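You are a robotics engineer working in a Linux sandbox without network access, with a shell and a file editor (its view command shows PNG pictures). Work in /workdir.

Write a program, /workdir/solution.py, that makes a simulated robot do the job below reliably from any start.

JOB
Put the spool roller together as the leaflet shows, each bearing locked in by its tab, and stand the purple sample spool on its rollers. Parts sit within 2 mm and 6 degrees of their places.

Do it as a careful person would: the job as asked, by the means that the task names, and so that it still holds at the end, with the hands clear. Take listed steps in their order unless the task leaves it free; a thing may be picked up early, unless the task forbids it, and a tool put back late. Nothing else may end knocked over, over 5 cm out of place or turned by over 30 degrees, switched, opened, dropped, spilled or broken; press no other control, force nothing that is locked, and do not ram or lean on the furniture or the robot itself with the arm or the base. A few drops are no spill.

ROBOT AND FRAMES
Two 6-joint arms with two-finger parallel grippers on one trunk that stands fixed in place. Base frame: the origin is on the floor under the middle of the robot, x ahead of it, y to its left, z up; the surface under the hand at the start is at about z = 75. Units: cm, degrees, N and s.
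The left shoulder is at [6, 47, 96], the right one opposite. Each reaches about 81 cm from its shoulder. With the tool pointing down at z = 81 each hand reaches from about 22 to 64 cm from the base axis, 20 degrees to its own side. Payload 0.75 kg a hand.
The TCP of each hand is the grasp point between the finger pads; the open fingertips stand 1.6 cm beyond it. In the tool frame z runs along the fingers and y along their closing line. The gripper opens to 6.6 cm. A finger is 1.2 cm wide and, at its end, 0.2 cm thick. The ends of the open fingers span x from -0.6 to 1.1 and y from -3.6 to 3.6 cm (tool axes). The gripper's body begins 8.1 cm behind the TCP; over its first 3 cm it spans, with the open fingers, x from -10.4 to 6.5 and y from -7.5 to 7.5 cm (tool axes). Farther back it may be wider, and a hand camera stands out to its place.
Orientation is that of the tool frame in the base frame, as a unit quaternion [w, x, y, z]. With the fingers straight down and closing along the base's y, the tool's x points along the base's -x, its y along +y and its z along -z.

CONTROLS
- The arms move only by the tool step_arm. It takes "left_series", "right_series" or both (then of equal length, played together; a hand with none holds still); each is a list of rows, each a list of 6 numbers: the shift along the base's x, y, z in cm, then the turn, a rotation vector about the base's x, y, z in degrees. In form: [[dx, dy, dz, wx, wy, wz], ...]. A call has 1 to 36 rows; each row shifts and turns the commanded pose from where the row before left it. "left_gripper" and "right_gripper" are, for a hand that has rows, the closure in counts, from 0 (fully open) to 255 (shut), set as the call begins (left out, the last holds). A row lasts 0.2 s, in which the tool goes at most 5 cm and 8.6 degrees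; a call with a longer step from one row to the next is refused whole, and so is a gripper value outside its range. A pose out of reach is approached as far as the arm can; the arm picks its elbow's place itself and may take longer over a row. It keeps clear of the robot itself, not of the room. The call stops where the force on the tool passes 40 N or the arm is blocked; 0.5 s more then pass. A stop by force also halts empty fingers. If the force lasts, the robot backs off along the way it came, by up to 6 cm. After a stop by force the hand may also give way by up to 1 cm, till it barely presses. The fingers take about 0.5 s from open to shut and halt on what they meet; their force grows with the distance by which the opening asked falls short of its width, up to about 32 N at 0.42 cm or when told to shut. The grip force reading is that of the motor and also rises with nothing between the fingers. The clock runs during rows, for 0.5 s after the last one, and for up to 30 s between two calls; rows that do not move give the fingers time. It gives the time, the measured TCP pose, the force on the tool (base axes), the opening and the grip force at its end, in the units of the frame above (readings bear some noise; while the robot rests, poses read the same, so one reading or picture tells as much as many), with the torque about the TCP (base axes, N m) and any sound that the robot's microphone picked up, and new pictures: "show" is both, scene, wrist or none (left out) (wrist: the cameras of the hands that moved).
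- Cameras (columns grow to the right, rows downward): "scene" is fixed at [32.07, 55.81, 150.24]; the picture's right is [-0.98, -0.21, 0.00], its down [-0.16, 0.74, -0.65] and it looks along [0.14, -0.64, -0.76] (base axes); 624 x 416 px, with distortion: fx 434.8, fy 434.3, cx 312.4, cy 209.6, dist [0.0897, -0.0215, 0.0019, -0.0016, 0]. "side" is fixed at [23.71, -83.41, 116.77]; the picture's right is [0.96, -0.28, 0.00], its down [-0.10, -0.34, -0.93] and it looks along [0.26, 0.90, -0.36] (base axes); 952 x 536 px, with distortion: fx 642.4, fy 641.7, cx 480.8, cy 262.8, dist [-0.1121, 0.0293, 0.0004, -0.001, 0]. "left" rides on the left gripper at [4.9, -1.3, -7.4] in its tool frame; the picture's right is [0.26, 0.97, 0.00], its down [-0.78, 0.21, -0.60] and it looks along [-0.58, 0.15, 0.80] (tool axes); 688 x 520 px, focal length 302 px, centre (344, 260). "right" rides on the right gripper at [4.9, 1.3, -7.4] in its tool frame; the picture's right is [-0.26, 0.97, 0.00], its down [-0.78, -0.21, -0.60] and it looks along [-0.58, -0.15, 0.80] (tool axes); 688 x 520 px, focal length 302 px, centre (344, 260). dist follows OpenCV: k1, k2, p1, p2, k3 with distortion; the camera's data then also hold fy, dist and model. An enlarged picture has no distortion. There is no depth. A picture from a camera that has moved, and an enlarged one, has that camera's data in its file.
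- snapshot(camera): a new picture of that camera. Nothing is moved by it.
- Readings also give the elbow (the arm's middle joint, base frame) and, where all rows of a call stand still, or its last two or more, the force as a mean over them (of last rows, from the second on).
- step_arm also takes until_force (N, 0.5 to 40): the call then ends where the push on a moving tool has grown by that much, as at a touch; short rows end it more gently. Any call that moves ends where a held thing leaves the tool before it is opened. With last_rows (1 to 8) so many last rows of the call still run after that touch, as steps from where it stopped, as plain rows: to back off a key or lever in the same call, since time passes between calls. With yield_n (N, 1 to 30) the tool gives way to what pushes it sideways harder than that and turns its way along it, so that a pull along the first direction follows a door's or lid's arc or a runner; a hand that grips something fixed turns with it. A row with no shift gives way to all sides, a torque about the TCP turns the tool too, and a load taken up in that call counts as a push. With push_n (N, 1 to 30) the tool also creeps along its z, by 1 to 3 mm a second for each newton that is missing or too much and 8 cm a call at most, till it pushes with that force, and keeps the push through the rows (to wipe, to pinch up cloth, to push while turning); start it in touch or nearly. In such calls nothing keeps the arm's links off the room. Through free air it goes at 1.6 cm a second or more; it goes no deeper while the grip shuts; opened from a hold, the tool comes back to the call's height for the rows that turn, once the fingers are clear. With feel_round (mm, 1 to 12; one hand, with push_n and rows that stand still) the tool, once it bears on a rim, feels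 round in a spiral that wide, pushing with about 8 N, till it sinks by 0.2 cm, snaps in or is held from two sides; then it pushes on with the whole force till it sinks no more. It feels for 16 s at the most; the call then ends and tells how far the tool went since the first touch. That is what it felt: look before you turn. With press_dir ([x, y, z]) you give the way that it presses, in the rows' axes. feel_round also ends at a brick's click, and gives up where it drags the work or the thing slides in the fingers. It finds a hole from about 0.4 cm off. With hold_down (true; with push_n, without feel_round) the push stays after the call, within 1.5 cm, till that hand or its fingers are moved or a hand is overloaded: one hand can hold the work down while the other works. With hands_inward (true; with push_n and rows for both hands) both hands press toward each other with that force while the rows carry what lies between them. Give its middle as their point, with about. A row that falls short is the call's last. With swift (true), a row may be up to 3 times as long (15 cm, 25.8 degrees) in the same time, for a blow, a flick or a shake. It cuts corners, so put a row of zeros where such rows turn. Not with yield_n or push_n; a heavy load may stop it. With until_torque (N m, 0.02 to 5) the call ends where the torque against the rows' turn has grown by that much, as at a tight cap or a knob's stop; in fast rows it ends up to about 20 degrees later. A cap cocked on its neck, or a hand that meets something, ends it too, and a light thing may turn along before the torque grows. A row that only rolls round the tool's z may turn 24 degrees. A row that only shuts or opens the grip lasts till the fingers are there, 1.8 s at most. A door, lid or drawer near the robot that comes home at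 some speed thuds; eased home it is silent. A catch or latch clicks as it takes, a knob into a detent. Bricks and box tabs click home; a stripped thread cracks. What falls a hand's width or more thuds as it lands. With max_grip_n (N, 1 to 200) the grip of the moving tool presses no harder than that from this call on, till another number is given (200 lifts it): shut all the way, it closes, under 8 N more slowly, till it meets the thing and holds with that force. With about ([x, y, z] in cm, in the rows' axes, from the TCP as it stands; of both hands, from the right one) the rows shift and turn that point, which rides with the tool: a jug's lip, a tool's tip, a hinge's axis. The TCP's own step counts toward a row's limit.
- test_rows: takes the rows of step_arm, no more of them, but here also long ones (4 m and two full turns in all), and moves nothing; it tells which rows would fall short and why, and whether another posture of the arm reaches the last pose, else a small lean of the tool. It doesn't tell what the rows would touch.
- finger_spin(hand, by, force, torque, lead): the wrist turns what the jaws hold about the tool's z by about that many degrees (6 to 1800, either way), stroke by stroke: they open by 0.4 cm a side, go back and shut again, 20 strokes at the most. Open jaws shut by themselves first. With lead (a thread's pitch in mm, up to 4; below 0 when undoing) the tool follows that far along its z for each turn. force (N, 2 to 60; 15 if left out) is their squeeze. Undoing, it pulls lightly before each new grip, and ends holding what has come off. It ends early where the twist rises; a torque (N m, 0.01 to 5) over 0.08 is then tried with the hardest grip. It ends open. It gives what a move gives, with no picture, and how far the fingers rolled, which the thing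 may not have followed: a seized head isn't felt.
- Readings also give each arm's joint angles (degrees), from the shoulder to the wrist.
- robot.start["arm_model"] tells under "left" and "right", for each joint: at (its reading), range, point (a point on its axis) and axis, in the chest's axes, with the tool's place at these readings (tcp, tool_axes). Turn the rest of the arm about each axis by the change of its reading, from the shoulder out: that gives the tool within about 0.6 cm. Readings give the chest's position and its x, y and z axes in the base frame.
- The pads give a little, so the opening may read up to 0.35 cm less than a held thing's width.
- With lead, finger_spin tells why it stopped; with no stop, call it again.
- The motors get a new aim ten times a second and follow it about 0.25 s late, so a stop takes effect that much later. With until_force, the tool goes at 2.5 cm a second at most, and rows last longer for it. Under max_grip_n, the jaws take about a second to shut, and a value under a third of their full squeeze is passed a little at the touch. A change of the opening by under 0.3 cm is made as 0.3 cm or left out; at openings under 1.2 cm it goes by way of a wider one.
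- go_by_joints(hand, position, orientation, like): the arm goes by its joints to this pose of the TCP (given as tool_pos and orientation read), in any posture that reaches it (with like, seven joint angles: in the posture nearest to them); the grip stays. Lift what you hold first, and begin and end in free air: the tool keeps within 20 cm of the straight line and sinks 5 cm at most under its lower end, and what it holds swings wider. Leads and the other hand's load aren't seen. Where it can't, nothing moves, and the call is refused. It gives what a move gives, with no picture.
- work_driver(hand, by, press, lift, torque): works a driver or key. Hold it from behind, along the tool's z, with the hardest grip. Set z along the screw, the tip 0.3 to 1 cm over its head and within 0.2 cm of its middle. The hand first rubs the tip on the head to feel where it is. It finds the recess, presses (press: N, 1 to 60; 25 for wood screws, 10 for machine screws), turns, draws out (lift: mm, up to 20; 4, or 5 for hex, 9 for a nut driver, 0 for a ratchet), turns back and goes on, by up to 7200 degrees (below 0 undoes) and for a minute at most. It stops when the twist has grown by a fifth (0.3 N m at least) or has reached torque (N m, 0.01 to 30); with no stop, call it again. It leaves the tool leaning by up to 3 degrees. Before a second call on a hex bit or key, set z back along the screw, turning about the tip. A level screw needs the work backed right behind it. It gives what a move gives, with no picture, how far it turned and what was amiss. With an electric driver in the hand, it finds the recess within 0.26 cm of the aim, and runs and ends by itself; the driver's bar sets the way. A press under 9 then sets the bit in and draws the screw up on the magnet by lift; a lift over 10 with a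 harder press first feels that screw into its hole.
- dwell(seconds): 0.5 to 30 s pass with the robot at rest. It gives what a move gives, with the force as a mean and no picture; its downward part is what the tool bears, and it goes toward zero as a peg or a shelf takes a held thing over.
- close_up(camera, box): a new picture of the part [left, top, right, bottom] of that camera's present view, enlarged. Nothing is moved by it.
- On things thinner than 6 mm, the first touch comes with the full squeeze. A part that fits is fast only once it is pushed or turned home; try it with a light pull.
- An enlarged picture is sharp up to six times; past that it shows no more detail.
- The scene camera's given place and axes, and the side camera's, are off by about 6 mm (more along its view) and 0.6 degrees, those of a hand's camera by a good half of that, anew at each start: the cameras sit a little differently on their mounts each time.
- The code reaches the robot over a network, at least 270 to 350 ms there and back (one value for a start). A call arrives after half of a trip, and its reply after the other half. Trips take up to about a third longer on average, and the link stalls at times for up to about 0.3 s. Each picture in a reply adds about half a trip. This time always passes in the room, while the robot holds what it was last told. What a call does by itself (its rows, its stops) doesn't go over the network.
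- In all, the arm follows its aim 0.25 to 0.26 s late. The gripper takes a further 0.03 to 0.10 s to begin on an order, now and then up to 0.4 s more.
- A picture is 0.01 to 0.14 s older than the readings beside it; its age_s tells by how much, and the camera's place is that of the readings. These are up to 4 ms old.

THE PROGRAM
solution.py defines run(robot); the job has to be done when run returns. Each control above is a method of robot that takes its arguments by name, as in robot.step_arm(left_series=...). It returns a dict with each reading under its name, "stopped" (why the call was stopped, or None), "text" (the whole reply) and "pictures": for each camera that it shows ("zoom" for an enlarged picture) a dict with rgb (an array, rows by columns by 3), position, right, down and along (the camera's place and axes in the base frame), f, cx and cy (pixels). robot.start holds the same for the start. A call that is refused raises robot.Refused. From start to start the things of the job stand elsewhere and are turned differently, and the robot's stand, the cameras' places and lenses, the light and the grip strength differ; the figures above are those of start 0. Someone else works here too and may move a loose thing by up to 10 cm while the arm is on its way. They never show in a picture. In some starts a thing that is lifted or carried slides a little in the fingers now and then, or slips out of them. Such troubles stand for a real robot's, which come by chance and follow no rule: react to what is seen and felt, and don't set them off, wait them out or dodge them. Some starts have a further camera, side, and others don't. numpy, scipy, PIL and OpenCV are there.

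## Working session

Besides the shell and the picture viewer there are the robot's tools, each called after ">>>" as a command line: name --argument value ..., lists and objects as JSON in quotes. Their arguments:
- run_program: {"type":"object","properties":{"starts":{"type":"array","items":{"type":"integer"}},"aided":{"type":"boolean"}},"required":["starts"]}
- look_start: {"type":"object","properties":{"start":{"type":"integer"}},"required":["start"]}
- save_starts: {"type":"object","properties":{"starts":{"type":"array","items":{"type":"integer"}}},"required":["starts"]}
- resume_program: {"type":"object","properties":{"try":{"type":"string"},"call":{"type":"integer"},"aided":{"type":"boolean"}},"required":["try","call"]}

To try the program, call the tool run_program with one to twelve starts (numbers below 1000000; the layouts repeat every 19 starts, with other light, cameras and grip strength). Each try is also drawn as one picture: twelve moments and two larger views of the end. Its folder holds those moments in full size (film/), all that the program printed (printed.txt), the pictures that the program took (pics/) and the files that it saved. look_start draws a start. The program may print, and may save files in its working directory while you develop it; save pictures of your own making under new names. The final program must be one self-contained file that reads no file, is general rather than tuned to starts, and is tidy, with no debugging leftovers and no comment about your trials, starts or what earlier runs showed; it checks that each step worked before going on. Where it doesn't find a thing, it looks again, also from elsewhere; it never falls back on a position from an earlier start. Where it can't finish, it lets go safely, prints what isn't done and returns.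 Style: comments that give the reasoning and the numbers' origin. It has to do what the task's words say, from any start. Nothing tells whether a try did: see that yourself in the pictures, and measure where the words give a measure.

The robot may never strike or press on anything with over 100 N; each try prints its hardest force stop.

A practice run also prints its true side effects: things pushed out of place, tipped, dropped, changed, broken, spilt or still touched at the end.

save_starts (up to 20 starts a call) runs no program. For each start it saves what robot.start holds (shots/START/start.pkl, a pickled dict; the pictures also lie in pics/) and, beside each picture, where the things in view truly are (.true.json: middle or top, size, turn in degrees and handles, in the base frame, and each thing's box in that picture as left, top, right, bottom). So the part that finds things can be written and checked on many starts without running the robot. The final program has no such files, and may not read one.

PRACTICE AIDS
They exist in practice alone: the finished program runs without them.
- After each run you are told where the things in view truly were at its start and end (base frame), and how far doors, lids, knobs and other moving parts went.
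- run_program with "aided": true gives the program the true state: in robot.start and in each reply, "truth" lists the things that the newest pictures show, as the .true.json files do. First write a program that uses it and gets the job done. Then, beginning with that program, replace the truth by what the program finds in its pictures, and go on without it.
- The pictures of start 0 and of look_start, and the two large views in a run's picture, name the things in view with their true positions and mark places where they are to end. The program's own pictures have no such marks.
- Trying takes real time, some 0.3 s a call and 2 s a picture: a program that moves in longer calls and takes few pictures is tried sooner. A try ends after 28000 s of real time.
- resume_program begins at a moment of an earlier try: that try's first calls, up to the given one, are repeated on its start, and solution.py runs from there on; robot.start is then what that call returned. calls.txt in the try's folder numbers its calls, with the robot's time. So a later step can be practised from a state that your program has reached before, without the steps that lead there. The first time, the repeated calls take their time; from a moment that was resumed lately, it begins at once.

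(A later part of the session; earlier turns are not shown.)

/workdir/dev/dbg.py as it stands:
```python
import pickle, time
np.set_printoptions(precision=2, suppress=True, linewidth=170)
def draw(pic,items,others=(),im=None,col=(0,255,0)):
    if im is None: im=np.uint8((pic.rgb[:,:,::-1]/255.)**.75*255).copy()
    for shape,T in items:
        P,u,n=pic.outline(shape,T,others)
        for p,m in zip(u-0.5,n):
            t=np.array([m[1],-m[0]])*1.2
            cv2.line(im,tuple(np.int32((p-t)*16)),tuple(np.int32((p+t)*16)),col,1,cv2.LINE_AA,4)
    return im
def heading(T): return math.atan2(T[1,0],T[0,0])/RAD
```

```bash
cd /workdir/dev; ls src; grep -n "def peck" -A150 lib.py | head -230
```

```text
10_geo.py
20_shapes.py
30_arm.py
40_vision.py
50_kinds.py
60_calib.py
70_cell.py
80_plan.py
85_hands.py
90_job.py
2111:    def peck(self, arm, place, offsets, motion=np.eye(4)):
2112-        """Lower the part on its place, at one offset after the other, till it sinks past the rim."""
2113-        rim, trim, doubt = RIMS[place.kind], np.zeros(2), 0
2114-        for offset in offsets:
2115-            if doubt >= 4:
2116-                self.aim_anew(arm, place)
2117-                doubt = 0
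2118-            # The joints scatter by as much as the offsets differ; trim takes out what the hand misses by.
2119-            for _ in range(3):
2120-                x, y = offset - trim
2121-                arm.move(self.tool_for(arm, place, x, y, rim + 0.8, motion=motion), speed=1, rest=1)
2122-                arm.glide(self.tool_for(arm, place, x, y, rim + 0.15, motion=motion))
2123-                miss = self.offset(arm, place, motion)[:2] - offset
2124-                if norm(miss) > 0.6:
2125-                    raise Failed(f'the {place.kind.name} is held off its place')
2126-                trim += 0.6 * miss
2127-                if norm(miss) < 0.15:
2128-                    break
2129-            arm.glide(self.tool_for(arm, place, x, y, rim - 0.55, motion=motion))
2130-            # On the rim the part stays up, in the opening it follows: half of the way tells them apart.
2131-            if self.offset(arm, place, motion)[2] > rim - 0.28:
2132-                # On one end of a frame, more than this would turn it in the fingers.
2133-                arm.press(-(3.5 if place.kind is FRAME else 5) * UP)
2134-            sunk = rim - self.offset(arm, place, motion)[2]
2135-            if sunk > 0.28:
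2136-                return
2137-            # A part that has sunk only a little may have moved in the fingers.
2138-            doubt += 4 if sunk > 0.15 else 1
2139-        raise Failed(f'the {place.kind.name} does not go in')
2140-
2141-    def straight_in(self, arm, place):
2142-        """Put the guide into its hole, or the spool between the rollers' flanges."""
2143-        self.peck(arm, place, ROUND)
2144-        self.seat(arm, place)
2145-
2146-    def end_in(self, arm, place):
2147-        """Put a frame in: one end dips into the slot and is laid against the slot's end; then the other follows.
2148-
2149-        That leaves only the way across the slot to be found by trying.
2150-        """
2151-        def motion(side, x, tilt):
2152-            """The first end so far beyond its place, and the other one raised."""
2153-            return pose(at=x * side * X) @ about((5.2 * side, 0, 0), (0, tilt * side, 0))
2154-
2155-        def tool(side, y, x, tilt):
2156-            return self.tool_for(arm, place, 0, y, RIMS[FRAME] - 0.55, motion=motion(side, x, tilt))
2157-
2158-        # Tilted by 5 degrees, the second end stays 9 mm higher and so over the rim.
2159-        side = min((1, -1), key=lambda side: strain(arm, tool(side, 0, -0.5, 5)))
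2160-        self.peck(arm, place, ACROSS, motion(side, -0.5, 5))
2161-        y = self.offset(arm, place)[1]
2162-        # 1 N holds it to the slot's end, and is too little to push the base along.
2163-        for x, tilt, down in ((-0.1, 5, 0), (0.1, 4, 0), (0.1, 1.5, 0.5), (0.05, 0, 1.5)):
2164-            self.lean_on(arm, place, tool(side, y, x, tilt), (side, 0, -down))
2165-        self.seat(arm, place)
2166-
2167-    def tilt_in(self, arm, place):
2168-        """Put a roller in: one flange goes first and is laid against its frame, which leaves room for the other.
2169-
2170-        The flanges have 1.7 mm of play between the frames; tilted by 12 degrees, the second is still over the top.
2171-        """
2172-        def tool(side, up, tilt, y):
2173-            """The first flange so high over its seat, and so far toward the middle."""
2174-            return self.tool_for(arm, place, 0, y * side, up, motion=about((0, -3 * side, 0), (tilt * side, 0, 0)))
2175-
2176-        side = min((1, -1), key=lambda side: strain(arm, tool(side, 2.1, 12, 0)))
2177-        arm.move(tool(side, 3.3, 12, 0.15))
2178-        arm.settle(tool(side, 3.3, 12, 0.15), carry(arm.hold, (0, -3 * side, -1.3)))
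2179-        for step in ((2.1, 12, 0.15), (2.05, 12, -0.2), (1.9, 0, -0.15), (1.0, 0, -0.05)):
2180-            arm.glide(tool(side, *step))
2181-        # A flange that stands on a frame keeps the roller 2.9 cm up.
2182-        if self.offset(arm, place)[2] > 2.3:
2183-            raise Failed('the roller does not go in')
2184-        self.seat(arm, place)
2185-
2186-    def cradle(self, arm, place):
2187-        """Set the bearing on its cradle, as far in as the rails let the fingers.
2188-
2189-        It goes in just above the cradle and then straight down: dragged, it would turn in the fingers.
2190-        """
2191-        tips = np.vstack([finger_sections(side)[0] for side in (-1, 1)])
2192-        inmost = CRADLE_Y + carry(inv(arm.hold), tips)[:, 1].min()
2193-        # The tips keep 1.3 mm off the rails; more than 1 mm out, the bearing would topple off the cradle's end.
2194-        wanted = np.array([0, np.clip(RAILS_Y + 0.13 - inmost, 0.02, 0.1)])
2195-        arm.move(self.tool_for(arm, place, 0, 0.6, 2.2), rest=1)
2196-        arm.move(self.tool_for(arm, place, 0, 0.5, 0.8), speed=0.8)
2197-        x, y = wanted
2198-        # Each try corrects half of the last one's miss, and is a little easier to satisfy.
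2199-        for slack in (0.07, 0.09, 0.11, 0.13, 0.15):
2200-            arm.glide(self.tool_for(arm, place, x, y, 0.45))
2201-            arm.settle(self.tool_for(arm, place, x, y, 0.45))
2202-            self.lean_on(arm, place, self.tool_for(arm, place, x, y, 0), -0.5 * UP)
2203-            *miss, z = self.offset(arm, place) - (*wanted, 0)
2204-            if z > 0.1:
2205-                self.lean_on(arm, place, self.tool_for(arm, place, x, y, 0), -1.2 * UP)
2206-                *miss, z = self.offset(arm, place) - (*wanted, 0)
2207-            if abs(miss[0]) < 0.3 and -0.2 < miss[1] < slack and z < 2 * slack:
2208-                return
2209-            x, y = np.clip((x, y) - 0.5 * np.array(miss), wanted - 0.2, wanted + 0.2)
2210-        raise Failed('the bearing does not lie in its cradle')
2211-
2212-    def corner_in(self, arm, place):
2213-        """Put a tab in: one corner dips in first and finds the frame's face and its post; then the other follows.
2214-
2215-        The channel is only 0.5 mm wider and 0.6 mm thicker than the blade, less than the joints scatter.
2216-        """
2217-        def tool(side, x, y, dip, tilt, swing=0.0):
2218-            """The first corner so far toward its post, out and under the rim; the other one raised and swung out."""
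2219-            turn = np.array([0, tilt, -swing]) * side
2220-            return self.tool_for(arm, place, x * side, y, RIMS[TAB] - dip, motion=about((1.5 * side, 0, 0), turn))
2221-
2222-        def corner():
2223-            """Where that corner has got to, in the same terms; z is negative under the rim."""
2224-            tab = inv(self.base.T @ place.T) @ arm.tool @ arm.hold
2225-            return carry(tab, (1.5 * side, 0, 0)) * (side, 1, 1) - (1.5, 0, RIMS[TAB])
2226-
2227-        # Tilted by 18 degrees, the second corner stays 9 mm higher and so over the rails.
2228-        side = min((1, -1), key=lambda side: strain(arm, tool(side, 0, 0, 0, 18)))
2229-        # How far the tab hangs out of the fingers shows by a touch on top of the frame.
2230-        arm.move(tool(side, -0.4, -TAB_Y, -0.9, 18), speed=1.5)
2231-        arm.settle(tool(side, -0.4, -TAB_Y, -0.9, 18))
2232-        arm.glide(tool(side, -0.4, -TAB_Y, 0.35, 18))
2233-        arm.hold = inv(arm.tool) @ shifted(arm.tool @ arm.hold, -np.clip(corner()[2], -0.2, 0.6) * UP)
2234-        # The corner goes down in the open between the lips, where a miss of 3 mm does no harm.
2235-        arm.glide(tool(side, -0.4, -TAB_Y, -0.6, 18), tool(side, -0.75, 0.45, -0.6, 18), speed=0.6)
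2236-        arm.settle(tool(side, -0.75, 0.45, -0.6, 18), carry(arm.hold, (1.5 * side, 0, 0)))
2237-        arm.glide(tool(side, -0.75, 0.45, 0.55, 18), speed=0.35)
2238-        # The frame sways in its slot, by up to 4 mm at the top, before it stops the blade.
2239-        face = 0.3
2240-        for count in range(6):
2241-            self.lean_on(arm, place, tool(side, -0.75, face - 0.18, 0.55, 18), -0.4 * Y)
2242-            before, face = face, corner()[1]
2243-            # Friction in the joints can feel like the face, so a stop well short of it has to be repeated.
2244-            if face > before - 0.08 and (face < 0.1 or count > 1):
2245-                break
2246-        if not -0.75 < face < 0.35 or corner()[2] > -0.25:
2247-            raise Failed('the tab does not find the face of the frame')
2248-        # 1 N holds the blade to its post; twice that would push the base along.
2249-        hug = np.array([0.9 * side, -0.4, 0])
2250-        self.lean_on(arm, place, tool(side, -0.15, face, 0.55, 18), hug)
2251-        # The second corner clears its post from a tilt of 10 degrees on, if swung from 1 degree in to 2 out.
2252-        for swing in (0.7, 3, -1.5, 5):
2253-            for x, dip, tilt in ((-0.08, 0.42, 10), (-0.03, 0.42, 5), (-0.03, 0.85, 3.5)):
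2254-                self.lean_on(arm, place, tool(side, x, face, dip, tilt, swing), hug)
2255-            if corner()[2] < -0.42:
2256-                break
2257-        else:
2258-            raise Failed('the tab does not go in')
2259-        self.lean_on(arm, place, tool(side, 0, face + 0.05, 1.1, 0, swing / 2), -UP)
2260-        if corner()[2] > -0.75:
2261-            # It stands on the bearing, 5 mm under the rim: lift it, and go down along the rails' lips instead.
```

```bash
cd /workdir/dev; cat dev.py | head -120; cat full.py; cat quiet.py; cat e25.py; cat fn.sh; cat sm.py
```

```text
# ---- dev helpers
import traceback,os,sys
class Proxy:
    def __init__(s,robot): s.r=robot; s.start=robot.start; s.Refused=robot.Refused; s.n=0; s.t=0; s.pics=0
    def __getattr__(s,k):
        f=getattr(s.r,k)
        def g(**a):
            s.n+=1; r=f(**a); s.t=r.get('t',s.t); s.pics+=k in('snapshot','close_up')
            snd=[l for l in r.get('text','').split('\n') if any(w in l.lower() for w in ('click','sound','hear','thud','snap'))]
            if snd and k=='step_arm': print('   SOUND',s.n,snd)
            if r.get('stopped'): print('   STOPPED',s.n,r['stopped'])
            for l in r.get('text','').split('\n'):
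                if 'out of reach' in l: print('   SHORT',s.n,l[:170])
            return r
        return g
KINDS={k.name:k for k in PARTS}
NP=[0]; LAST={}; JOB=[]
def keep(name,pic,items=(),others=(),raw=False):
    NP[0]+=1; n=f'p{NP[0]:03d}_{name}'
    cv2.imwrite(n+'.jpg',draw(pic,items,others),[1,85])
    if raw: cv2.imwrite(n+'.png',pic.rgb[:,:,::-1]); pickle.dump(dict(f=pic.f,cx=pic.centre[0],cy=pic.centre[1],camera=pic.camera,fingers=[T for _,T in pic.fingers],T=[T for _,T in items]),open(n+'.pkl','wb'))
    return n
def places(b): return [b.foot]+[p for g in b.groups for p in g]
def checkpoint(b,name=''):
    ix=lambda t: b.things.index(t) if t in b.things else None
    pickle.dump(dict(n=b.robot.n,arms=[dict(errors=a.errors,aim=a.aim,sag=a.sag,esag=a.empty_sag,drawn=a.drawn_mount,held=ix(a.held),hold=a.hold,grasp=a.grasp and tuple(a.grasp),q=a.q,gap=a.gap) for a in b.arms],
        things=[(t.kind.name,t.T,t.seat) for t in b.things],trays=b.trays,places=[ix(p.thing) for p in places(b)]),open(f'cp_{b.robot.n}.pkl','wb'))
    print('== CP',b.robot.n,name,'t %.0f cpu %.0f pics %d'%(b.robot.t,time.process_time(),b.robot.pics))
def restore(cls,robot,path):
    d=pickle.load(open(path,'rb')); robot.n=d['n']
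    pics={a:dict(right=(1,0,0),down=(0,1,0),along=(0,0,1),position=(0,0,0)) for a in('left','right')}
    st=dict(robot.start,pictures=pics)
    for a,s in zip(('left','right'),d['arms']):
        for k,v in (('_orientation',(0,0,1,0)),('_tool_pos',(35,0,100)),('_finger_gap',s.get('gap',OPEN)),('_contact_force',(0,0,0))): st.setdefault(a+k,v)
    robot.start=st; b=cls(robot)
    b.things=[Thing(KINDS[k],T) for k,T,c in d['things']]; b.trays=d['trays']
    b.walls.append((CLUTTER, pose(at=(max(tray[0, 3] for tray in b.trays), 0, 0))))
    for t,x in zip(b.things,d['things']): t.seat=x[2]
    for p,i in zip(places(b),d.get('places',[])):
        if i is not None:
            p.thing=b.things[i]
    for a,s in zip(b.arms,d['arms']):
        a.drawn_mount=s['drawn']; a.set_errors(s['errors']); a.aim=s['aim']; a.sag=s['sag']; a.empty_sag=s.get('esag',s['sag']); a.hold=s['hold']; a.held=None if s['held'] is None else b.things[s['held']]; a.q=s['q']
        a.grasp=s.get('grasp') and Grasp(*s['grasp'])
    return b
def wrap(cls,name,after=None,before=None):
    f=getattr(cls,name)
    def g(self,*a,**k):
        if before: before(self,*a,**k)
        try: r=f(self,*a,**k)
        except Failed:
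            if after and name in('see_hold','inspect'): after(self,'FAIL',*a,**k)
            raise
        if after: after(self,r,*a,**k)
        return r
    setattr(cls,name,g)
def _bf(pic,r,kind,starts,cov,others):
    if len(starts)==28: LAST['alt']=(round(r[2],2),round(pic.merit(kind,r,others),2)); return
    LAST['alt']=''; LAST.update(prev=LAST.get('share',0),pic=pic,kind=kind,shape=kind.shape,T=r[0],share=r[2],others=others,start=starts[-1])
wrap(Picture,'best_fit',_bf)
def last(name,raw=False):
    L=LAST; return 'sp %.2f sh %.2f vw %.2f col %.2f '%(L['pic'].spill(L['kind'],L['T'],L['others']),L['share'],L['pic'].in_view(L['shape'],L['T'],L['others']),L['pic'].coloured(L['kind'],L['T'],L['others']))+keep(name,L['pic'],[(L['shape'],L['T'])],L['others'],raw)
lean=lambda T: round(angle(T[:3,2],-UP))
wrap(Bench,'recognise',lambda b,r,arm,kind,*a: print('  recognise',arm.name,kind.name,'YES' if r else 'no',carry(LAST['T'],kind.shape.centre),last('rec_'+kind.name+('_y' if r else '_n'))))
wrap(Bench,'scan',lambda b,r,arm,target,*a: print('  scan',arm.name,target,'t %.0f cpu %.0f'%(b.robot.t,time.process_time()),[k.name for k in b.missing()]))
wrap(Calibration,'solve',lambda c,r: print('  cal',c.views[-1][0].name,c.views[-1][2],'mis %.1f max %.1f'%(r[-1],r.max())))
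wrap(Bench,'view',lambda b,r,arm,target,way,d: r or print('  no view',arm.name,target,way,d))
wrap(Bench,'look',lambda b,r,arm,thing,reach,picture=None: (picture is None) and print('  look',thing.kind.name,r,thing.centre,apart(thing.T,LAST['was']),last('look_'+thing.kind.name)),lambda b,arm,thing,*a: LAST.update(was=thing.T))
wrap(Bench,'find_again',None,lambda b,t: print('  FIND AGAIN',t.kind.name,t.centre))
wrap(Hands,'take',lambda b,r,p: print('  took gap %.2f'%p.arm.gap,'miss',apart(inv(p.arm.hold),p.grasp.pose)),lambda b,p: print(' take',b.robot.n,p.arm.name,p.thing.kind.name,'cost %.1f w %.2f gap %.2f lean'%(p.cost,p.grasp.width,p.grasp.gap),lean(p.thing.T@p.grasp.pose),p.thing.centre))
wrap(Hands,'see_hold',lambda b,r,arm: print('  hold',b.robot.n,r,apart(arm.hold,LAST['hold']),'raw',apart(inv(arm.tool)@LAST['T'],LAST['hold']),'lean',lean(arm.tool),LAST['alt'],last('hold')),lambda b,arm: LAST.update(hold=arm.hold))
wrap(Hands,'drag',lambda b,r,base,goal: print('  dragged',base.centre,heading(base.T)),lambda b,base,goal: print(' drag',b.robot.n,base.centre,heading(base.T)))
wrap(Hands,'put_down',None,lambda b,arm,spots: print(' put_down',b.robot.n,arm.held.kind.name,spots[0][:3,3]))
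wrap(Job,'see_assembly',lambda b,r,arm,*a: print('  assembly',b.robot.n,arm.name,bool(r),apart(b.base.T,LAST['base']),'z %.2f'%b.base.T[2,3],'whole %.2f'%LAST['prev'],last('asm')),lambda b,*a: LAST.update(base=b.base.T))
def _full(b,arm,place): return apart(inv(b.base.T@place.T)@arm.tool@arm.hold,np.eye(4))
CUR={}
wrap(Arm,'take_aim',None,lambda a: print('  take_aim',a.robot.n,a.name,'q',a.q,'slack',a.aim-a.q-a.droop(a.q),'sag',a.sag))
wrap(Arm,'grip',lambda a,r,gap: gap==0 and print('  shut %.2f'%a.gap))
wrap(Job,'seat',None,lambda b,*a: print('  seat',b.robot.n))
for _n in ('straight_in','end_in','tilt_in','cradle','corner_in'): wrap(Job,_n,lambda b,*a: CUR.clear(),(lambda n: lambda b,arm,place: (CUR.update(b=b,place=place),print(' ',n,b.robot.n)))(_n))
def _after(tag): return lambda arm,*a,**k: CUR and arm.held and print('    ',tag,arm.robot.n,_full(CUR['b'],arm,CUR['place']),'F',np.round(arm.force,1))
wrap(Arm,'glide',_after('glide')); wrap(Arm,'press',_after('press')); wrap(Job,'lean_on',lambda b,r,arm,*a: _after('lean ')(arm))
wrap(Job,'recover',None,lambda b,n: (CUR.clear(),print('  recover',b.robot.n,[(round(a.gap,2),apart(inv(LAST['G'])@a.tool,np.eye(4))) for a in b.arms if a is LAST.get('taker')])))
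wrap(Hands,'take',None,lambda b,p: LAST.update(G=p.thing.T@p.grasp.pose,taker=p.arm))
def _col(pic,r,kind,T,others=(),unseen=0.0):
    if unseen and sys._getframe(2).f_code.co_name=='take': print('  last look %.2f'%r,keep('lastlook',pic,[(kind.shape,T)],others))
wrap(Picture,'coloured',_col)
wrap(Job,'sits',lambda b,r,arm,place: print('  sits',b.robot.n,arm.name,place.kind.name,r,apart(inv(b.base.T@place.T)@LAST['T'],np.eye(4)),'out %.2f'%place.out if place.kind is BEARING else '',last('sits')))
_push=push
def push(ps,step,force):
    r=_push(ps,step,force); print('     push',step,force,'-> %.2f'%r,*[p.tip for p in ps],*[np.round(p.arm.force,1) for p in ps]); return r
wrap(Job,'next_step',lambda b,r: checkpoint(b,r and (r.__name__ if not hasattr(r,'func') else r.func.__name__+' '+(r.args[-1] if r.func.__name__=='inspect' else r.args[0][0]).kind.name)))
def finish(b,f):
    try: f()
    except BaseException: print(traceback.format_exc())
    NF[0]=-99; b.leave(); print('undone',dict(b.undone()))
    print('END t %.0f cpu %.0f calls %d pics %d'%(b.robot.t,time.process_time(),b.robot.n,b.robot.pics),'built',len(b.built()))
NF=[0]
def _abort(b,n):
    NF[0]+=1
    if NF[0]>0 and (NF[0]>9 or n>6 or b.robot.t>2600): raise KeyboardInterrupt('dev abort')
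wrap(Job,'recover',None,_abort)
_p2=print
def print(*a):
    _p2(*a)
    if a and a[0] in ('Trying again:','While drawing back:') and not isinstance(a[1],(Failed,Stopped)): _p2(traceback.format_exc())
def run(robot):
    b=Job(Proxy(robot))
    finish(b,b.work)
_log=open('log.txt','a',buffering=1)
_print=print
def print(*a): _print(*a,file=_log)
def _no(self,n): raise KeyboardInterrupt('stop')
Job.recover=_no
def tr(arm):
    r=arm.robot.snapshot(camera=arm.name)
    print('       truth',[(t['name'][:6],t['centre'],t['yaw'],t['tilt'],t['foot_top_z']) for t in r['truth'] if t['name'] in('roller base','side frame')])
    b=CUR['b']; T=arm.tool@arm.hold
    print('       mine base',b.base.centre,round(heading(b.base.T),1),'frame',carry(T,arm.held.shape.centre),round(heading(T),1),T[2,:3]/RAD)
wrap(Arm,'glide',lambda arm,*a,**k: CUR and arm.held and tr(arm))
def run(robot):
    b=restore(Job,Proxy(robot),'/workdir/runs/037_start127/cp_149.pkl')
    try: b.next_step()()
    except (Failed,Stopped) as e: print('FAILED',e)
sh_ () 
{ 
    awk -v a="== CP $2 " -v b="== CP $3 " 'index($0,b)==1{exit} index($0,a)==1{f=1} f' $1/log.txt | sed 's/  */ /g; s/\[ /[/g' | cut -c1-175
}
import sys,re,glob
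for d in sorted(sum((glob.glob('/workdir/runs/'+a+'*') for a in sys.argv[1:]),[])):
    out=[];pk=0;t0=None
    for l in open(d+'/log.txt'):
        if l.startswith('== CP'):
            w=l.split(); nm=w[4][:2] if w[3]=='build_in' else w[3][:4]
            out.append(('/%d'%pk if pk else '')+' %s@%s'%(nm,w[2])); pk=0
        elif l.startswith('Trying'): out.append(' [!'+l[14:].strip().replace('the ','')+']')
        elif l.startswith(' put_down'): out.append(' pd')
        elif 'FIND AGAIN' in l: out.append(' FA')
        elif 'STOPPED' in l: out.append(' STOP')
        elif l.startswith('END'): out.append('\n   '+l.strip())
        elif re.match(r'\S*(Error|Failed|Stopped|Refused)',l): out.append('\n   '+l.strip())
        elif l.startswith('     glide'): pk+=1
    print(d.split('/')[-1],''.join(out))
```

```bash
cd /workdir/dev; sed -n 1900,2110p lib.py
```

```text
        arm.put_off()
        if thing.kind is BEARING:
            # Straight up, so that a finger that brushes it does not draw it off its cradle.
            arm.move(shifted(T, 2 * UP), speed=0.5, rest=0)
        arm.move(back_off(T, HOVER), speed=1.2)
        arm.grip(OPEN)

    def lower(self, arm, T):
        """Set the held part down, with the tool at T; it aims 2.5 mm lower, so that the part surely rests."""
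        thing = arm.held
        arm.move(shifted(T, 0.7 * UP), speed=1)
        arm.settle(shifted(T, 0.7 * UP))
        arm.glide(shifted(T, -0.25 * UP))
        self.let_go(arm)
        if not self.look(arm, thing, 1.2):
            self.find_again(thing)

    def put_down(self, arm, spots):
        """Put the held part at the handiest of these poses."""
        self.lower(arm, spots[self.bring(arm, spots, 2.5)] @ inv(arm.hold))

    def put_aside(self, arm):
        """Lay the held part at a free spot: in a way in which it rests, or else just as it hangs."""
        spots = free_spots(self, arm.held)
        try:
            return self.put_down(arm, spots)
        except Failed:
            if not arm.held:
                raise
        others = self.bodies()
        turns = [arm.tool[:3, :3]] + [rot(yaw * UP) @ DOWN for yaw in range(0, 360, 45)]
        for spot, R in itertools.product(spots, turns):
            low = min(carry(U, shape.skin)[:, 2].min() for shape, U in arm.fingers(pose(R)) + arm.load(pose(R)))
            middle, floor = carry(spot, arm.held.shape.centre), carry(spot, arm.held.shape.skin)[:, 2].min()
            T = pose(R, np.r_[(middle - carry(pose(R) @ arm.hold, arm.held.shape.centre))[:2], floor - low])
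            if arm.room(T) > 0 and clearance(arm.body(shifted(T, 0.5 * UP), arm.grasp.gap), others, 0.4) >= 0.4:
                self.travel(arm, shifted(T, 2.5 * UP))
                return self.lower(arm, T)
        raise Failed(f'there is no room to lay the {arm.held.kind.name} down')


# ------------------------------------------------------------------------------------------ The job

# From the shapes: how high over its seat a part first meets the rim of what it goes into.
RIMS = {FRAME: 0.9, ROLLER: 2.9, BEARING: 0.5, TAB: 2.2, GUIDE: 0.9, SPOOL: 0.44}
# Offsets to try at a rim, round a hole or across a slot. The rims' chamfers catch a part from 1.5 mm off,
# and the errors of the part in the hand and of its place add up to 3 mm at worst.
ROUND = [(0, 0)] * 2 + [*polygon(0, 0.1, 4), (0, 0), *polygon(0, 0.18, 6), (0, 0), *polygon(0, 0.28, 8)]
ACROSS = [(0, y) for y in (0, 0.14, -0.14, 0, 0.28, -0.28, 0.14, -0.14, 0.4, -0.4)]
# Pushing fingers lean by 48 degrees: their tips then pass over the cradle, and the hand clears the bench.
PUSH_WAY = rot((-48, 0, 0)) @ -UP
# The two tool poses, in a bearing's axes, that lay the tips' edge level across its face.
PUSHES = [grasp_pose(np.array([0, 0.45, -0.11]), m * np.cross(X, PUSH_WAY), PUSH_WAY, 0) for m in (1, -1)]
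# A bearing is short for its width: pushed at its middle it tips over, and then binds like a drawer.
# So it is pushed low, and in rounds, as it comes free when the push lets up: (height, righting, force).
PUSH_ROUNDS = ((-0.3, 3, 1), (-0.45, 3, 2), (0, 0, 2), (-0.3, 0, 4))
# This far out and up, a pushing hand's camera has the whole bearing in view.
STAND_BY = (4.5, 2.8)


class Pusher:
    """One hand's shut fingertips before a bearing.

    Places are in the axes of the housing, and tell where the bearing's middle would be if it touched the tips.
    """

    def __init__(self, arm, place, base):
        self.arm, self.axis = arm, base @ place.T @ pose(at=-CRADLE_Y * Y)
        self.stance = min(PUSHES, key=lambda P: strain(arm, self.axis @ P))
        self.out, self.trim, self.spot = place.out, np.zeros(3), np.zeros(3)
        self.proud = -(inv(place.T) @ place.thing.seat)[:3, 1] * (1, 0, 1)

    def choose_spot(self, height, righting):
        """Push at that height, and toward where a canted bearing stands proud; cradle and rails set the limits."""
        self.spot = np.clip(height * UP + righting * self.proud, (-0.2, 0, -0.45), (0.2, 0, 0.5))

    def tool(self, out, up=0.0):
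        return self.axis @ pose(at=self.spot + self.trim + (0, out, up)) @ self.stance

    @property
    def tip(self):
        return (inv(self.axis) @ self.arm.tool @ inv(self.stance))[:3, 3]


def push(pushers, step, force):
    """Move both tips in by step, and press with force besides; gives their mean distance from the frames' middles."""
    play({p.arm: p.arm.pressing(p.tool(p.tip[1] - step), -force * p.axis[:3, 1]) for p in pushers})
    for p in pushers:
        # A tip that strays from its spot is steered back by about half of that.
        p.trim -= (p.tip - p.spot) * (0.6, 0, 0.5)
    return np.mean([p.tip[1] for p in pushers])


class Job(Hands):
    """Building the spool roller."""

    def __init__(self, robot):
        super().__init__(robot)
        self.foot = Place(BASE, np.eye(4), [])
        self.groups = leaflet(self.foot)
        self.places = [self.foot, *itertools.chain(*self.groups)]

    @property
    def base(self):
        return self.foot.thing

    def built(self):
        return [thing for thing in self.things if thing.seat is not None]

    def set_base(self, T):
        """Note where the base is, and with it all that is built on it."""
        for thing in self.built():
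            thing.T = T @ thing.seat

    def place_base(self):
        """Stand the base between the trays with its slots pointing ahead, so that each arm has one frame's side."""
        if self.missing([BASE]):
            self.survey()
        base, = self.all(BASE)
        (x, y), (u, v) = (tray[:2, 3] for tray in self.trays)
        # Near the robot, where leaning hands still reach it from both sides, but clear of the bench's edge.
        middle = (max(min(x, u) - 3.4, 34), (y + v) / 2 - np.clip((y + v) / 2, -1.5, 1.5), TABLE)
        # Farther out, the guide's hole has to be at the near end to be in reach.
        goals = [pose((0, 0, turn), middle) for turn in ((0, 180) if middle[0] < 42 else (0,))]

        def handy():
            steps = [apart(goal, base.T) for goal in goals]
            return any(norm(step[:3]) < 3 and abs(step[5]) < 15 for step in steps)

        if self.holder() and self.holder().held is not base and not handy():
            self.put_aside(self.holder())
        if any(arm.held is base for arm in self.arms) or not handy():
            self.put_down(self.holder() or self.fetch(BASE, goals), goals)
        if not handy():
            raise Failed('the base does not stand where both arms can work at it')
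        self.foot.thing, base.seat = base, np.eye(4)

    def holder(self):
        """The arm that holds a part, if any; never do both."""
        return next((arm for arm in self.arms if arm.held), None)

    def facing(self, thing):
        """The arm on a built-in part's side of the base, which can look into the housings there."""
        return self.left if thing.centre[1] > self.base.centre[1] else self.right

    def see_assembly(self, arm, anchors, reach=1.2, turns=(0, -4, 4)):
        """Find what is built so far, and then the anchors alone; gives whether both show."""
        # A part that may sit wrongly would draw the fit away.
        built = [place.thing for place in self.places if place.thing and not place.unchecked]
        whole = joined(FRAME if len(built) > 1 else BASE, [(t.shape, t.seat) for t in built])
        part = joined(anchors[0].kind, [(place.thing.shape, place.thing.seat) for place in anchors])
        picture = arm.picture(carry(self.base.T, part.shape.centre), part.shape.radius + reach)
        guesses = [about(self.base.centre, (0, 0, turn)) @ level(self.base.T, TABLE) for turn in turns]
        T, _, share = picture.match(whole, guesses, reach, self.blockers(arm, picture, *built), 2)
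        if share < 0.6:
            return False
        self.set_base(T)
        # The base lies flat, but a frame sways in its slot.
        start, sway = (level(T, T[2, 3]), 0.2) if part.name == 'base' else (T, 2)
        T, info, share = picture.best_fit(part, [start], [spread([0.2, 0.2, 0.2, sway, sway, 2])],
                                          self.blockers(arm, picture, *(place.thing for place in anchors)))
        if share < 0.6:
            return False
        self.set_base(fuse(level(T, TABLE), spread([1, 1, 0.08, 1, 1, 5]), T, info)[0])
        return True

    def locate(self, arm, anchors):
        """See the assembly from where the arm is, or from beside that if the load is in the way."""
        here, things = arm.tool, [place.thing for place in anchors]
        T = self.vantage(arm, here, Group([(t.shape, t.seat) for t in things]), self.base.T, 0.4, *things)
        if norm(T[:3, 3] - here[:3, 3]) > 1:
            self.travel(arm, T, alone=False)
        if self.see_assembly(arm, anchors):
            return
        # Someone may have moved it by 10 cm, so it is sought from high up. Its two ends look
        # too much alike from there, so the one that has turned less is taken for the same.
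        for turn, arm in itertools.product((10, 170, 80, -70), sorted(self.arms, key=lambda arm: bool(arm.held))):
            if self.view(arm, self.base.centre, arm.sight(self.base.centre, turn, 20), 36):
                if self.see_assembly(arm, [self.foot], 12, sorted(range(-88, 89, 8), key=abs)):
                    if len(self.built()) == 1:
                        # While nothing stands on it, it can be put back.
                        self.base.seat, self.foot.thing = None, None
                    raise Failed('the base did not show where it had been')
        raise Failed('the base is not to be found')

    def tool_for(self, arm, place, *by, motion=np.eye(4)):
        """The tool's pose that has the held part so far from its place, in the place's axes, after a motion."""
        return self.base.T @ place.T @ pose(at=by) @ motion @ inv(arm.hold)

    def offset(self, arm, place, motion=np.eye(4)):
        """How far the held part is from its place, in the place's axes: the converse of tool_for."""
        return (inv(self.base.T @ place.T) @ arm.tool @ arm.hold @ inv(motion))[:3, 3]

    def line_up(self, arm, place):
        """See where the place is now, and hover over it."""
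        self.locate(arm, place.anchors)
        T = self.tool_for(arm, place, 0, 0, RIMS[place.kind] + 2)
        if norm(T[:3, 3] - arm.tool[:3, 3]) > 1:
            self.travel(arm, T)

    def aim_anew(self, arm, place):
        """Lift the part, and measure it and its place once more."""
        arm.move(self.tool_for(arm, place, 0, 0, RIMS[place.kind] + 2), speed=1)
        if not self.see_hold(arm):
            raise Failed(f'the {place.kind.name} has slid')
        self.line_up(arm, place)

    def lean_on(self, arm, place, T, force):
        """Go to the tool pose T, and push on from there with a force in the place's axes."""
        play({arm: arm.pressing(T, (self.base.T @ place.T)[:3, :3] @ force, 5)})
```

```bash
cd /workdir/dev; sed -n 2260,2499p lib.py
```

```text
        if corner()[2] > -0.75:
            # It stands on the bearing, 5 mm under the rim: lift it, and go down along the rails' lips instead.
            for dip, down in ((0.3, 0), (1.1, 1)):
                self.lean_on(arm, place, tool(side, 0, face + 0.3, dip, 0), (0, 0.6, -down))
        # Outside the lips the blade would be 6 mm from the face.
        if corner()[1] > face + 0.5:
            raise Failed('the tab is not between its rails')
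        self.seat(arm, place)

    def seat(self, arm, place):
        """Go down to the seat in steps too short to build up much force, and rock the part if it binds."""
        x, y, top = self.offset(arm, place)
        for z in np.linspace(top, -0.2, 1 + math.ceil(abs(top + 0.2) / 0.8))[1:]:
            arm.glide(self.tool_for(arm, place, x, y, z), speed=0.35)
            if self.offset(arm, place)[2] > z + 0.45:
                break
        # 1.5 N sideways frees the part and is too little to shift the base, which the 6 N hold down.
        for x, y in ((0, 0), (1, 0), (-1, 0), (0, 1), (0, -1), (0, 0)):
            if self.offset(arm, place)[2] < 0.15:
                return
            arm.press(self.base.T[:3, :3] @ (1.5 * x, 1.5 * y, -6))
        # Less than this may be a slide in the fingers. Drawn out again, a part that is home could
        # wedge and take the whole assembly along; so it is let go, and the picture decides.
        if self.offset(arm, place)[2] > 0.8:
            raise Failed(f'the {place.kind.name} does not go down')

    def build_in(self, group):
        """Put one more part of this group at its place."""
        free, kind = [place for place in group if not place.thing], group[0].kind
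        goals = [self.base.T @ place.T for place in free]
        arm = self.holder() or self.fetch(kind, goals)
        place, thing = free[self.bring(arm, goals, RIMS[kind] + 2)], arm.held
        self.line_up(arm, place)
        ways_in = {FRAME: self.end_in, ROLLER: self.tilt_in, BEARING: self.cradle, TAB: self.corner_in}
        ways_in.get(kind, self.straight_in)(arm, place)
        self.let_go(arm)
        place.thing, thing.seat = thing, place.T
        self.inspect(arm, place)

    def sits(self, arm, place):
        """Whether a picture shows the part at its place, or None if it shows too little of it.

        A bearing may be anywhere along its cradle, and canted. The spool has play between the
        rollers' flanges, but leans only where it stands on one of them.
        """
        thing, kind, T0 = place.thing, place.kind, self.base.T @ place.T
        picture = arm.picture(thing.centre, thing.shape.radius + 1.1)
        others = self.blockers(arm, picture, thing)
        # With the four deviations allowed below, any other part may be 3 mm or 8 degrees off. The slots
        # leave it less than that, and a part that has not gone in is off by 5 mm or more.
        starts, slide, cant = [np.eye(4)], 0.08, 2
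        if kind is BEARING:
            ways = [(y, 0, 0) for y in np.arange(BEARING_Y, 1.9, 0.27)] + [(0.5, *turn) for turn in polygon(0, 13, 8)]
            starts, slide, cant = [pose((x, 0, z), (y - CRADLE_Y) * Y) for y, x, z in ways], 2, 20
        elif kind is FRAME:
            # With one end left on the rim, its other end would still fit.
            starts += [about((5.2 * side, 0, 0), (0, 5.5 * side, 0)) for side in (1, -1)]
        elif kind is SPOOL:
            starts, slide, cant = [pose(at=y * Y) for y in (-0.2, 0, 0.2)], 0.15, 0.6
        fit = picture.best_fit(kind, [T0 @ T for T in starts], [spread([0.05, 0.1, 0.05, 3, 3, 3], T0)], others)

        def believed(view):
            # In the shade an empty housing is as red as a seal, and has a round edge too.
            return (picture.shows(kind, fit[0], fit[2], others, view)
                    and (kind is not BEARING or picture.steely(fit[0], others)))

        if kind is BEARING and not believed(0):
            # On the cradle it may also lean against the rails, or on the stub.
            slumped = [T0 @ pose((x, 0, z)) for x in (-20, 10, 25, 40) for z in (-25, 0, 25)]
            fit = max(fit, picture.match(kind, slumped, 0.8, others), key=lambda fit: picture.merit(kind, fit, others))
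        T, misfit = fuse(T0, spread([0.08, slide, 0.08, cant, cant, cant], T0), *fit[:2])
        if misfit > 4 or not believed(0.3):
            return None if picture.in_view(kind.shape, fit[0], others) < 0.36 else False
        if kind is BEARING:
            thing.seat = inv(self.base.T) @ T
            self.set_base(self.base.T)
        return True

    def inspect(self, arm, place):
        """Check that a part sits at its place, from other sides too if need be; else note where it is."""
        thing, place.unchecked, doubts = place.thing, True, 0
        # First from where the hand is, if that shows enough; then from outside the part's own frame.
        for turn in (None, -40, 10, -80):
            if turn is None:
                view, hiding = View(arm.tool @ arm.mount), arm.fingers() + self.bodies(thing)
                if norm(view.camera[:3, 3] - thing.centre) > 30 or view.in_view(thing.shape, thing.T, hiding) < 0.25:
                    continue
            else:
                arm = self.facing(thing)
                if not self.view(arm, thing.centre, arm.sight(thing.centre, turn, 38), 14 + 2 * thing.shape.radius):
                    continue
            self.locate(arm, place.anchors)
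            verdict = self.sits(arm, place)
            if verdict:
                doubts = 0
                break
            doubts += verdict is False
        place.unchecked = False
        if doubts:
            place.thing, thing.seat = None, None
            if not self.look(arm, thing, 1.5):
                self.find_again(thing)
            raise Failed(f'the {thing.kind.name} does not sit right')

    def stand_by(self, pushers):
        """Bring each hand before the bearing on its side; the nearer one first, as it is in the other's way."""
        for p in sorted(pushers, key=lambda p: norm((p.arm.tool[:3, 3] - self.base.centre)[:2])):
            self.travel(p.arm, p.tool(*STAND_BY), alone=False)

    def push_home(self, pair):
        """Push two facing bearings in with both hands at once, so that the base stays where it is."""
        pair, pushers = sorted(pair, key=lambda place: -place.thing.centre[1]), []
        self.stand_by([Pusher(arm, place, self.base.T) for arm, place in zip(self.arms, pair)])
        for arm, place in zip(self.arms, pair):
            self.inspect(arm, place)
            pushers.append(Pusher(arm, place, self.base.T))
        self.stand_by(pushers)
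        for p in pushers:
            p.choose_spot(*PUSH_ROUNDS[0][:2])
            p.arm.move(p.tool(p.out + 1.6, 1.0), gap=0, rest=3)
            p.arm.move(p.tool(p.out + 0.6), speed=1)
            p.arm.settle(p.tool(p.out + 0.6))
        for height, righting, force in PUSH_ROUNDS:
            least, idle = math.inf, 0
            for p in pushers:
                p.choose_spot(height, righting)
            # Steps of 3 mm along the cradle and of 1.4 mm in the pocket, till two in a row gain nothing.
            while idle < 2:
                out = push(pushers, 0.3 if 1.2 < least < math.inf else 0.14, force if idle else 0.3)
                least, idle = min(least, out), idle + 1 if out > least - 0.04 else 0
            push(pushers, -0.3, 0)
            if least < BEARING_Y - 0.03:
                break
        for p in pushers:
            p.arm.glide(p.tool(max(1.5, p.tip[1] + 0.5), 0.4), speed=0.5)
            p.arm.move(p.tool(*STAND_BY))
            p.arm.grip(OPEN)
        # The push squeezes the frames too, which may shift the other pair.
        self.inspect_bearings()
        if not all(place.home for place in pair):
            raise Failed('a bearing does not go home')

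    def inspect_bearings(self):
        """Measure how far in each bearing is that has been set."""
        for place in self.places:
            if place.kind is BEARING and place.thing:
                self.inspect(self.facing(place.thing), place)

    def get_ready(self):
        """Calibrate the arms and find all parts."""
        for arm in self.arms:
            arm.take_aim()
        for arm in self.arms:
            self.park(arm)
        self.calibrate()
        self.survey()

    def next_step(self):
        """The first thing in the leaflet's order that is not done, as a function, or None."""
        if not self.trays:
            return self.get_ready
        if not self.base:
            return self.place_base
        for place in self.places:
            if place.unchecked:
                return functools.partial(self.inspect, self.facing(place.thing), place)
        for group in self.groups:
            if not all(place.thing for place in group):
                return functools.partial(self.build_in, group)
            if not all(place.home for place in group):
                return functools.partial(self.push_home, group)
        return None

    def recover(self, failures):
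        """Draw back from where a step failed, and see to a part that is lost or won't go in.

        After every third failure in a row, a held part is laid down, to be taken afresh.
        """
        for arm in self.arms:
            thing, T = arm.held, arm.tool
            if thing and arm.gap < arm.grasp.width / 2:
                arm.put_off()
                thing.T = thing.kind.settled(thing.T, self.floor(thing.centre, thing.kind))
                arm.move(shifted(T, 3 * UP), speed=1)
                self.find_again(thing)
            elif T[2, 3] < TABLE + 9 or clearance(arm.body(T, arm.gap), self.bodies()) < 1:
                arm.move(shifted(T, 3 * UP) if thing else back_off(T, 4), speed=1)
        if self.holder() and failures % 3 == 0:
            kind = self.holder().held.kind
            self.put_aside(self.holder())
            if kind is TAB and failures:
                # A bearing that has crept out would bar the tab's way.
                self.inspect_bearings()

    def work(self):
        """Do step after step; one that fails is taken up again from what is seen then.

        It gives up after ten failures in a row, which is three fresh grasps, or after thirty in all.
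        """
        in_a_row = 0
        for _ in range(30):
            try:
                if in_a_row:
                    self.recover(in_a_row)
                while step := self.next_step():
                    step()
                    in_a_row = 0
                return
            except Exception as trouble:
                print('Trying again:', trouble)
                in_a_row += 1
                if in_a_row > 9:
                    return

    def leave(self):
        """Lay down what a hand still holds, and take both hands out of the way."""
        for _ in range(3):
            try:
                if self.next_step():
                    self.recover(0)
                for arm in sorted(self.arms, key=lambda arm: abs(arm.tool[1, 3])):
                    self.park(arm)
                return
            except Exception as trouble:
                print('While drawing back:', trouble)

    def undone(self):
        """How many parts of each name are not at their places."""
        return collections.Counter(place.kind.name for place in self.places
                                   if not place.thing or place.unchecked or not place.home)


def run(robot):
    job = Job(robot)
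    job.work()
    job.leave()
    if job.undone():
        print('Not in place:', ', '.join(f'{count} x {name}' for name, count in job.undone().items()))
    else:
        print('The spool roller is put together, and the spool stands on its rollers.')
```

```bash
cd /workdir/dev; ./build.sh dbg.py quiet.py dev.py e25.py; python3 lint.py; awk 'length>120' lib.py | wc -l; grep "== CP" ../runs/037_start127/log.txt | head -5
```

```text
undefined set()
attrs set()
unused ['run'] []
0
== CP 0 get_ready t 0 cpu 1 pics 0
== CP 94 place_base t 222 cpu 49 pics 56
== CP 122 build_in frame t 284 cpu 52 pics 61
== CP 149 build_in frame t 330 cpu 57 pics 68
== CP 240 build_in roller t 507 cpu 65 pics 81
```

>>> resume_program --try "037_start127" --call 149 --aided true

```text
start 127: the program ran to its end; ended at 469 s after 85 calls; force stops 0; side effects: none; picture: runs/039_start127/film.png
truly, at the start (base frame, cm): roller base middle [51.1, 0.0, 75.7], turned -95.0 degrees; side frame middle [47.4, 14.3, 77.9], turned 89.0 degrees; roller middle [53.8, 22.5, 76.7], turned -91.0 degrees; small bearing middle [42.5, 19.7, 76.5], turned -91.0 degrees; locking tab middle [42.1, 24.5, 77.2], turned -91.0 degrees; small bearing middle [47.5, 19.6, 76.5], turned -91.0 degrees; locking tab middle [47.6, 24.4, 77.2], turned -91.0 degrees; side frame middle [47.5, -14.4, 77.9], turned -91.0 degrees; roller middle [51.6, -27.9, 76.7], turned 134.0 degrees; small bearing middle [42.4, -19.7, 76.5], turned -91.0 degrees; locking tab middle [41.9, -24.5, 77.2], turned -91.0 degrees; small bearing middle [48.6, -17.6, 76.5], turned -81.0 degrees; locking tab middle [44.6, -30.2, 75.9], turned -178.0 degrees; filament guide middle [47.8, 34.6, 77.7], turned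 -91.0 degrees; sample spool middle [47.2, -38.9, 82.0], turned 88.0 degrees; spool tray middle [47.3, -26.7, 75.6], turned -91.0 degrees
truly, at the end (base frame, cm): roller base middle [43.8, -0.1, 75.7], turned -90.0 degrees; side frame middle [43.8, 4.2, 77.9], turned 90.0 degrees; roller middle [53.8, 22.5, 76.7], turned -91.0 degrees; small bearing middle [42.5, 19.7, 76.5], turned -91.0 degrees; locking tab middle [42.1, 24.5, 77.2], turned -91.0 degrees; small bearing middle [47.5, 19.6, 76.5], turned -91.0 degrees; locking tab middle [47.6, 24.4, 77.2], turned -91.0 degrees; side frame middle [43.8, -4.4, 77.9], turned -90.0 degrees; roller middle [51.6, -27.9, 76.7], turned 134.0 degrees; small bearing middle [42.3, -19.7, 76.5], turned -91.0 degrees; locking tab middle [41.8, -24.5, 77.2], turned -91.0 degrees; small bearing middle [48.5, -17.6, 76.5], turned -81.0 degrees; locking tab middle [44.5, -30.2, 75.9], turned -177.0 degrees; filament guide middle [47.8, 34.6, 77.7], turned -91.0 degrees; sample spool middle [47.1, -38.9, 82.0], turned 88.0 degrees; spool tray middle [47.3, -26.8, 75.6], turned -91.0 degrees
```

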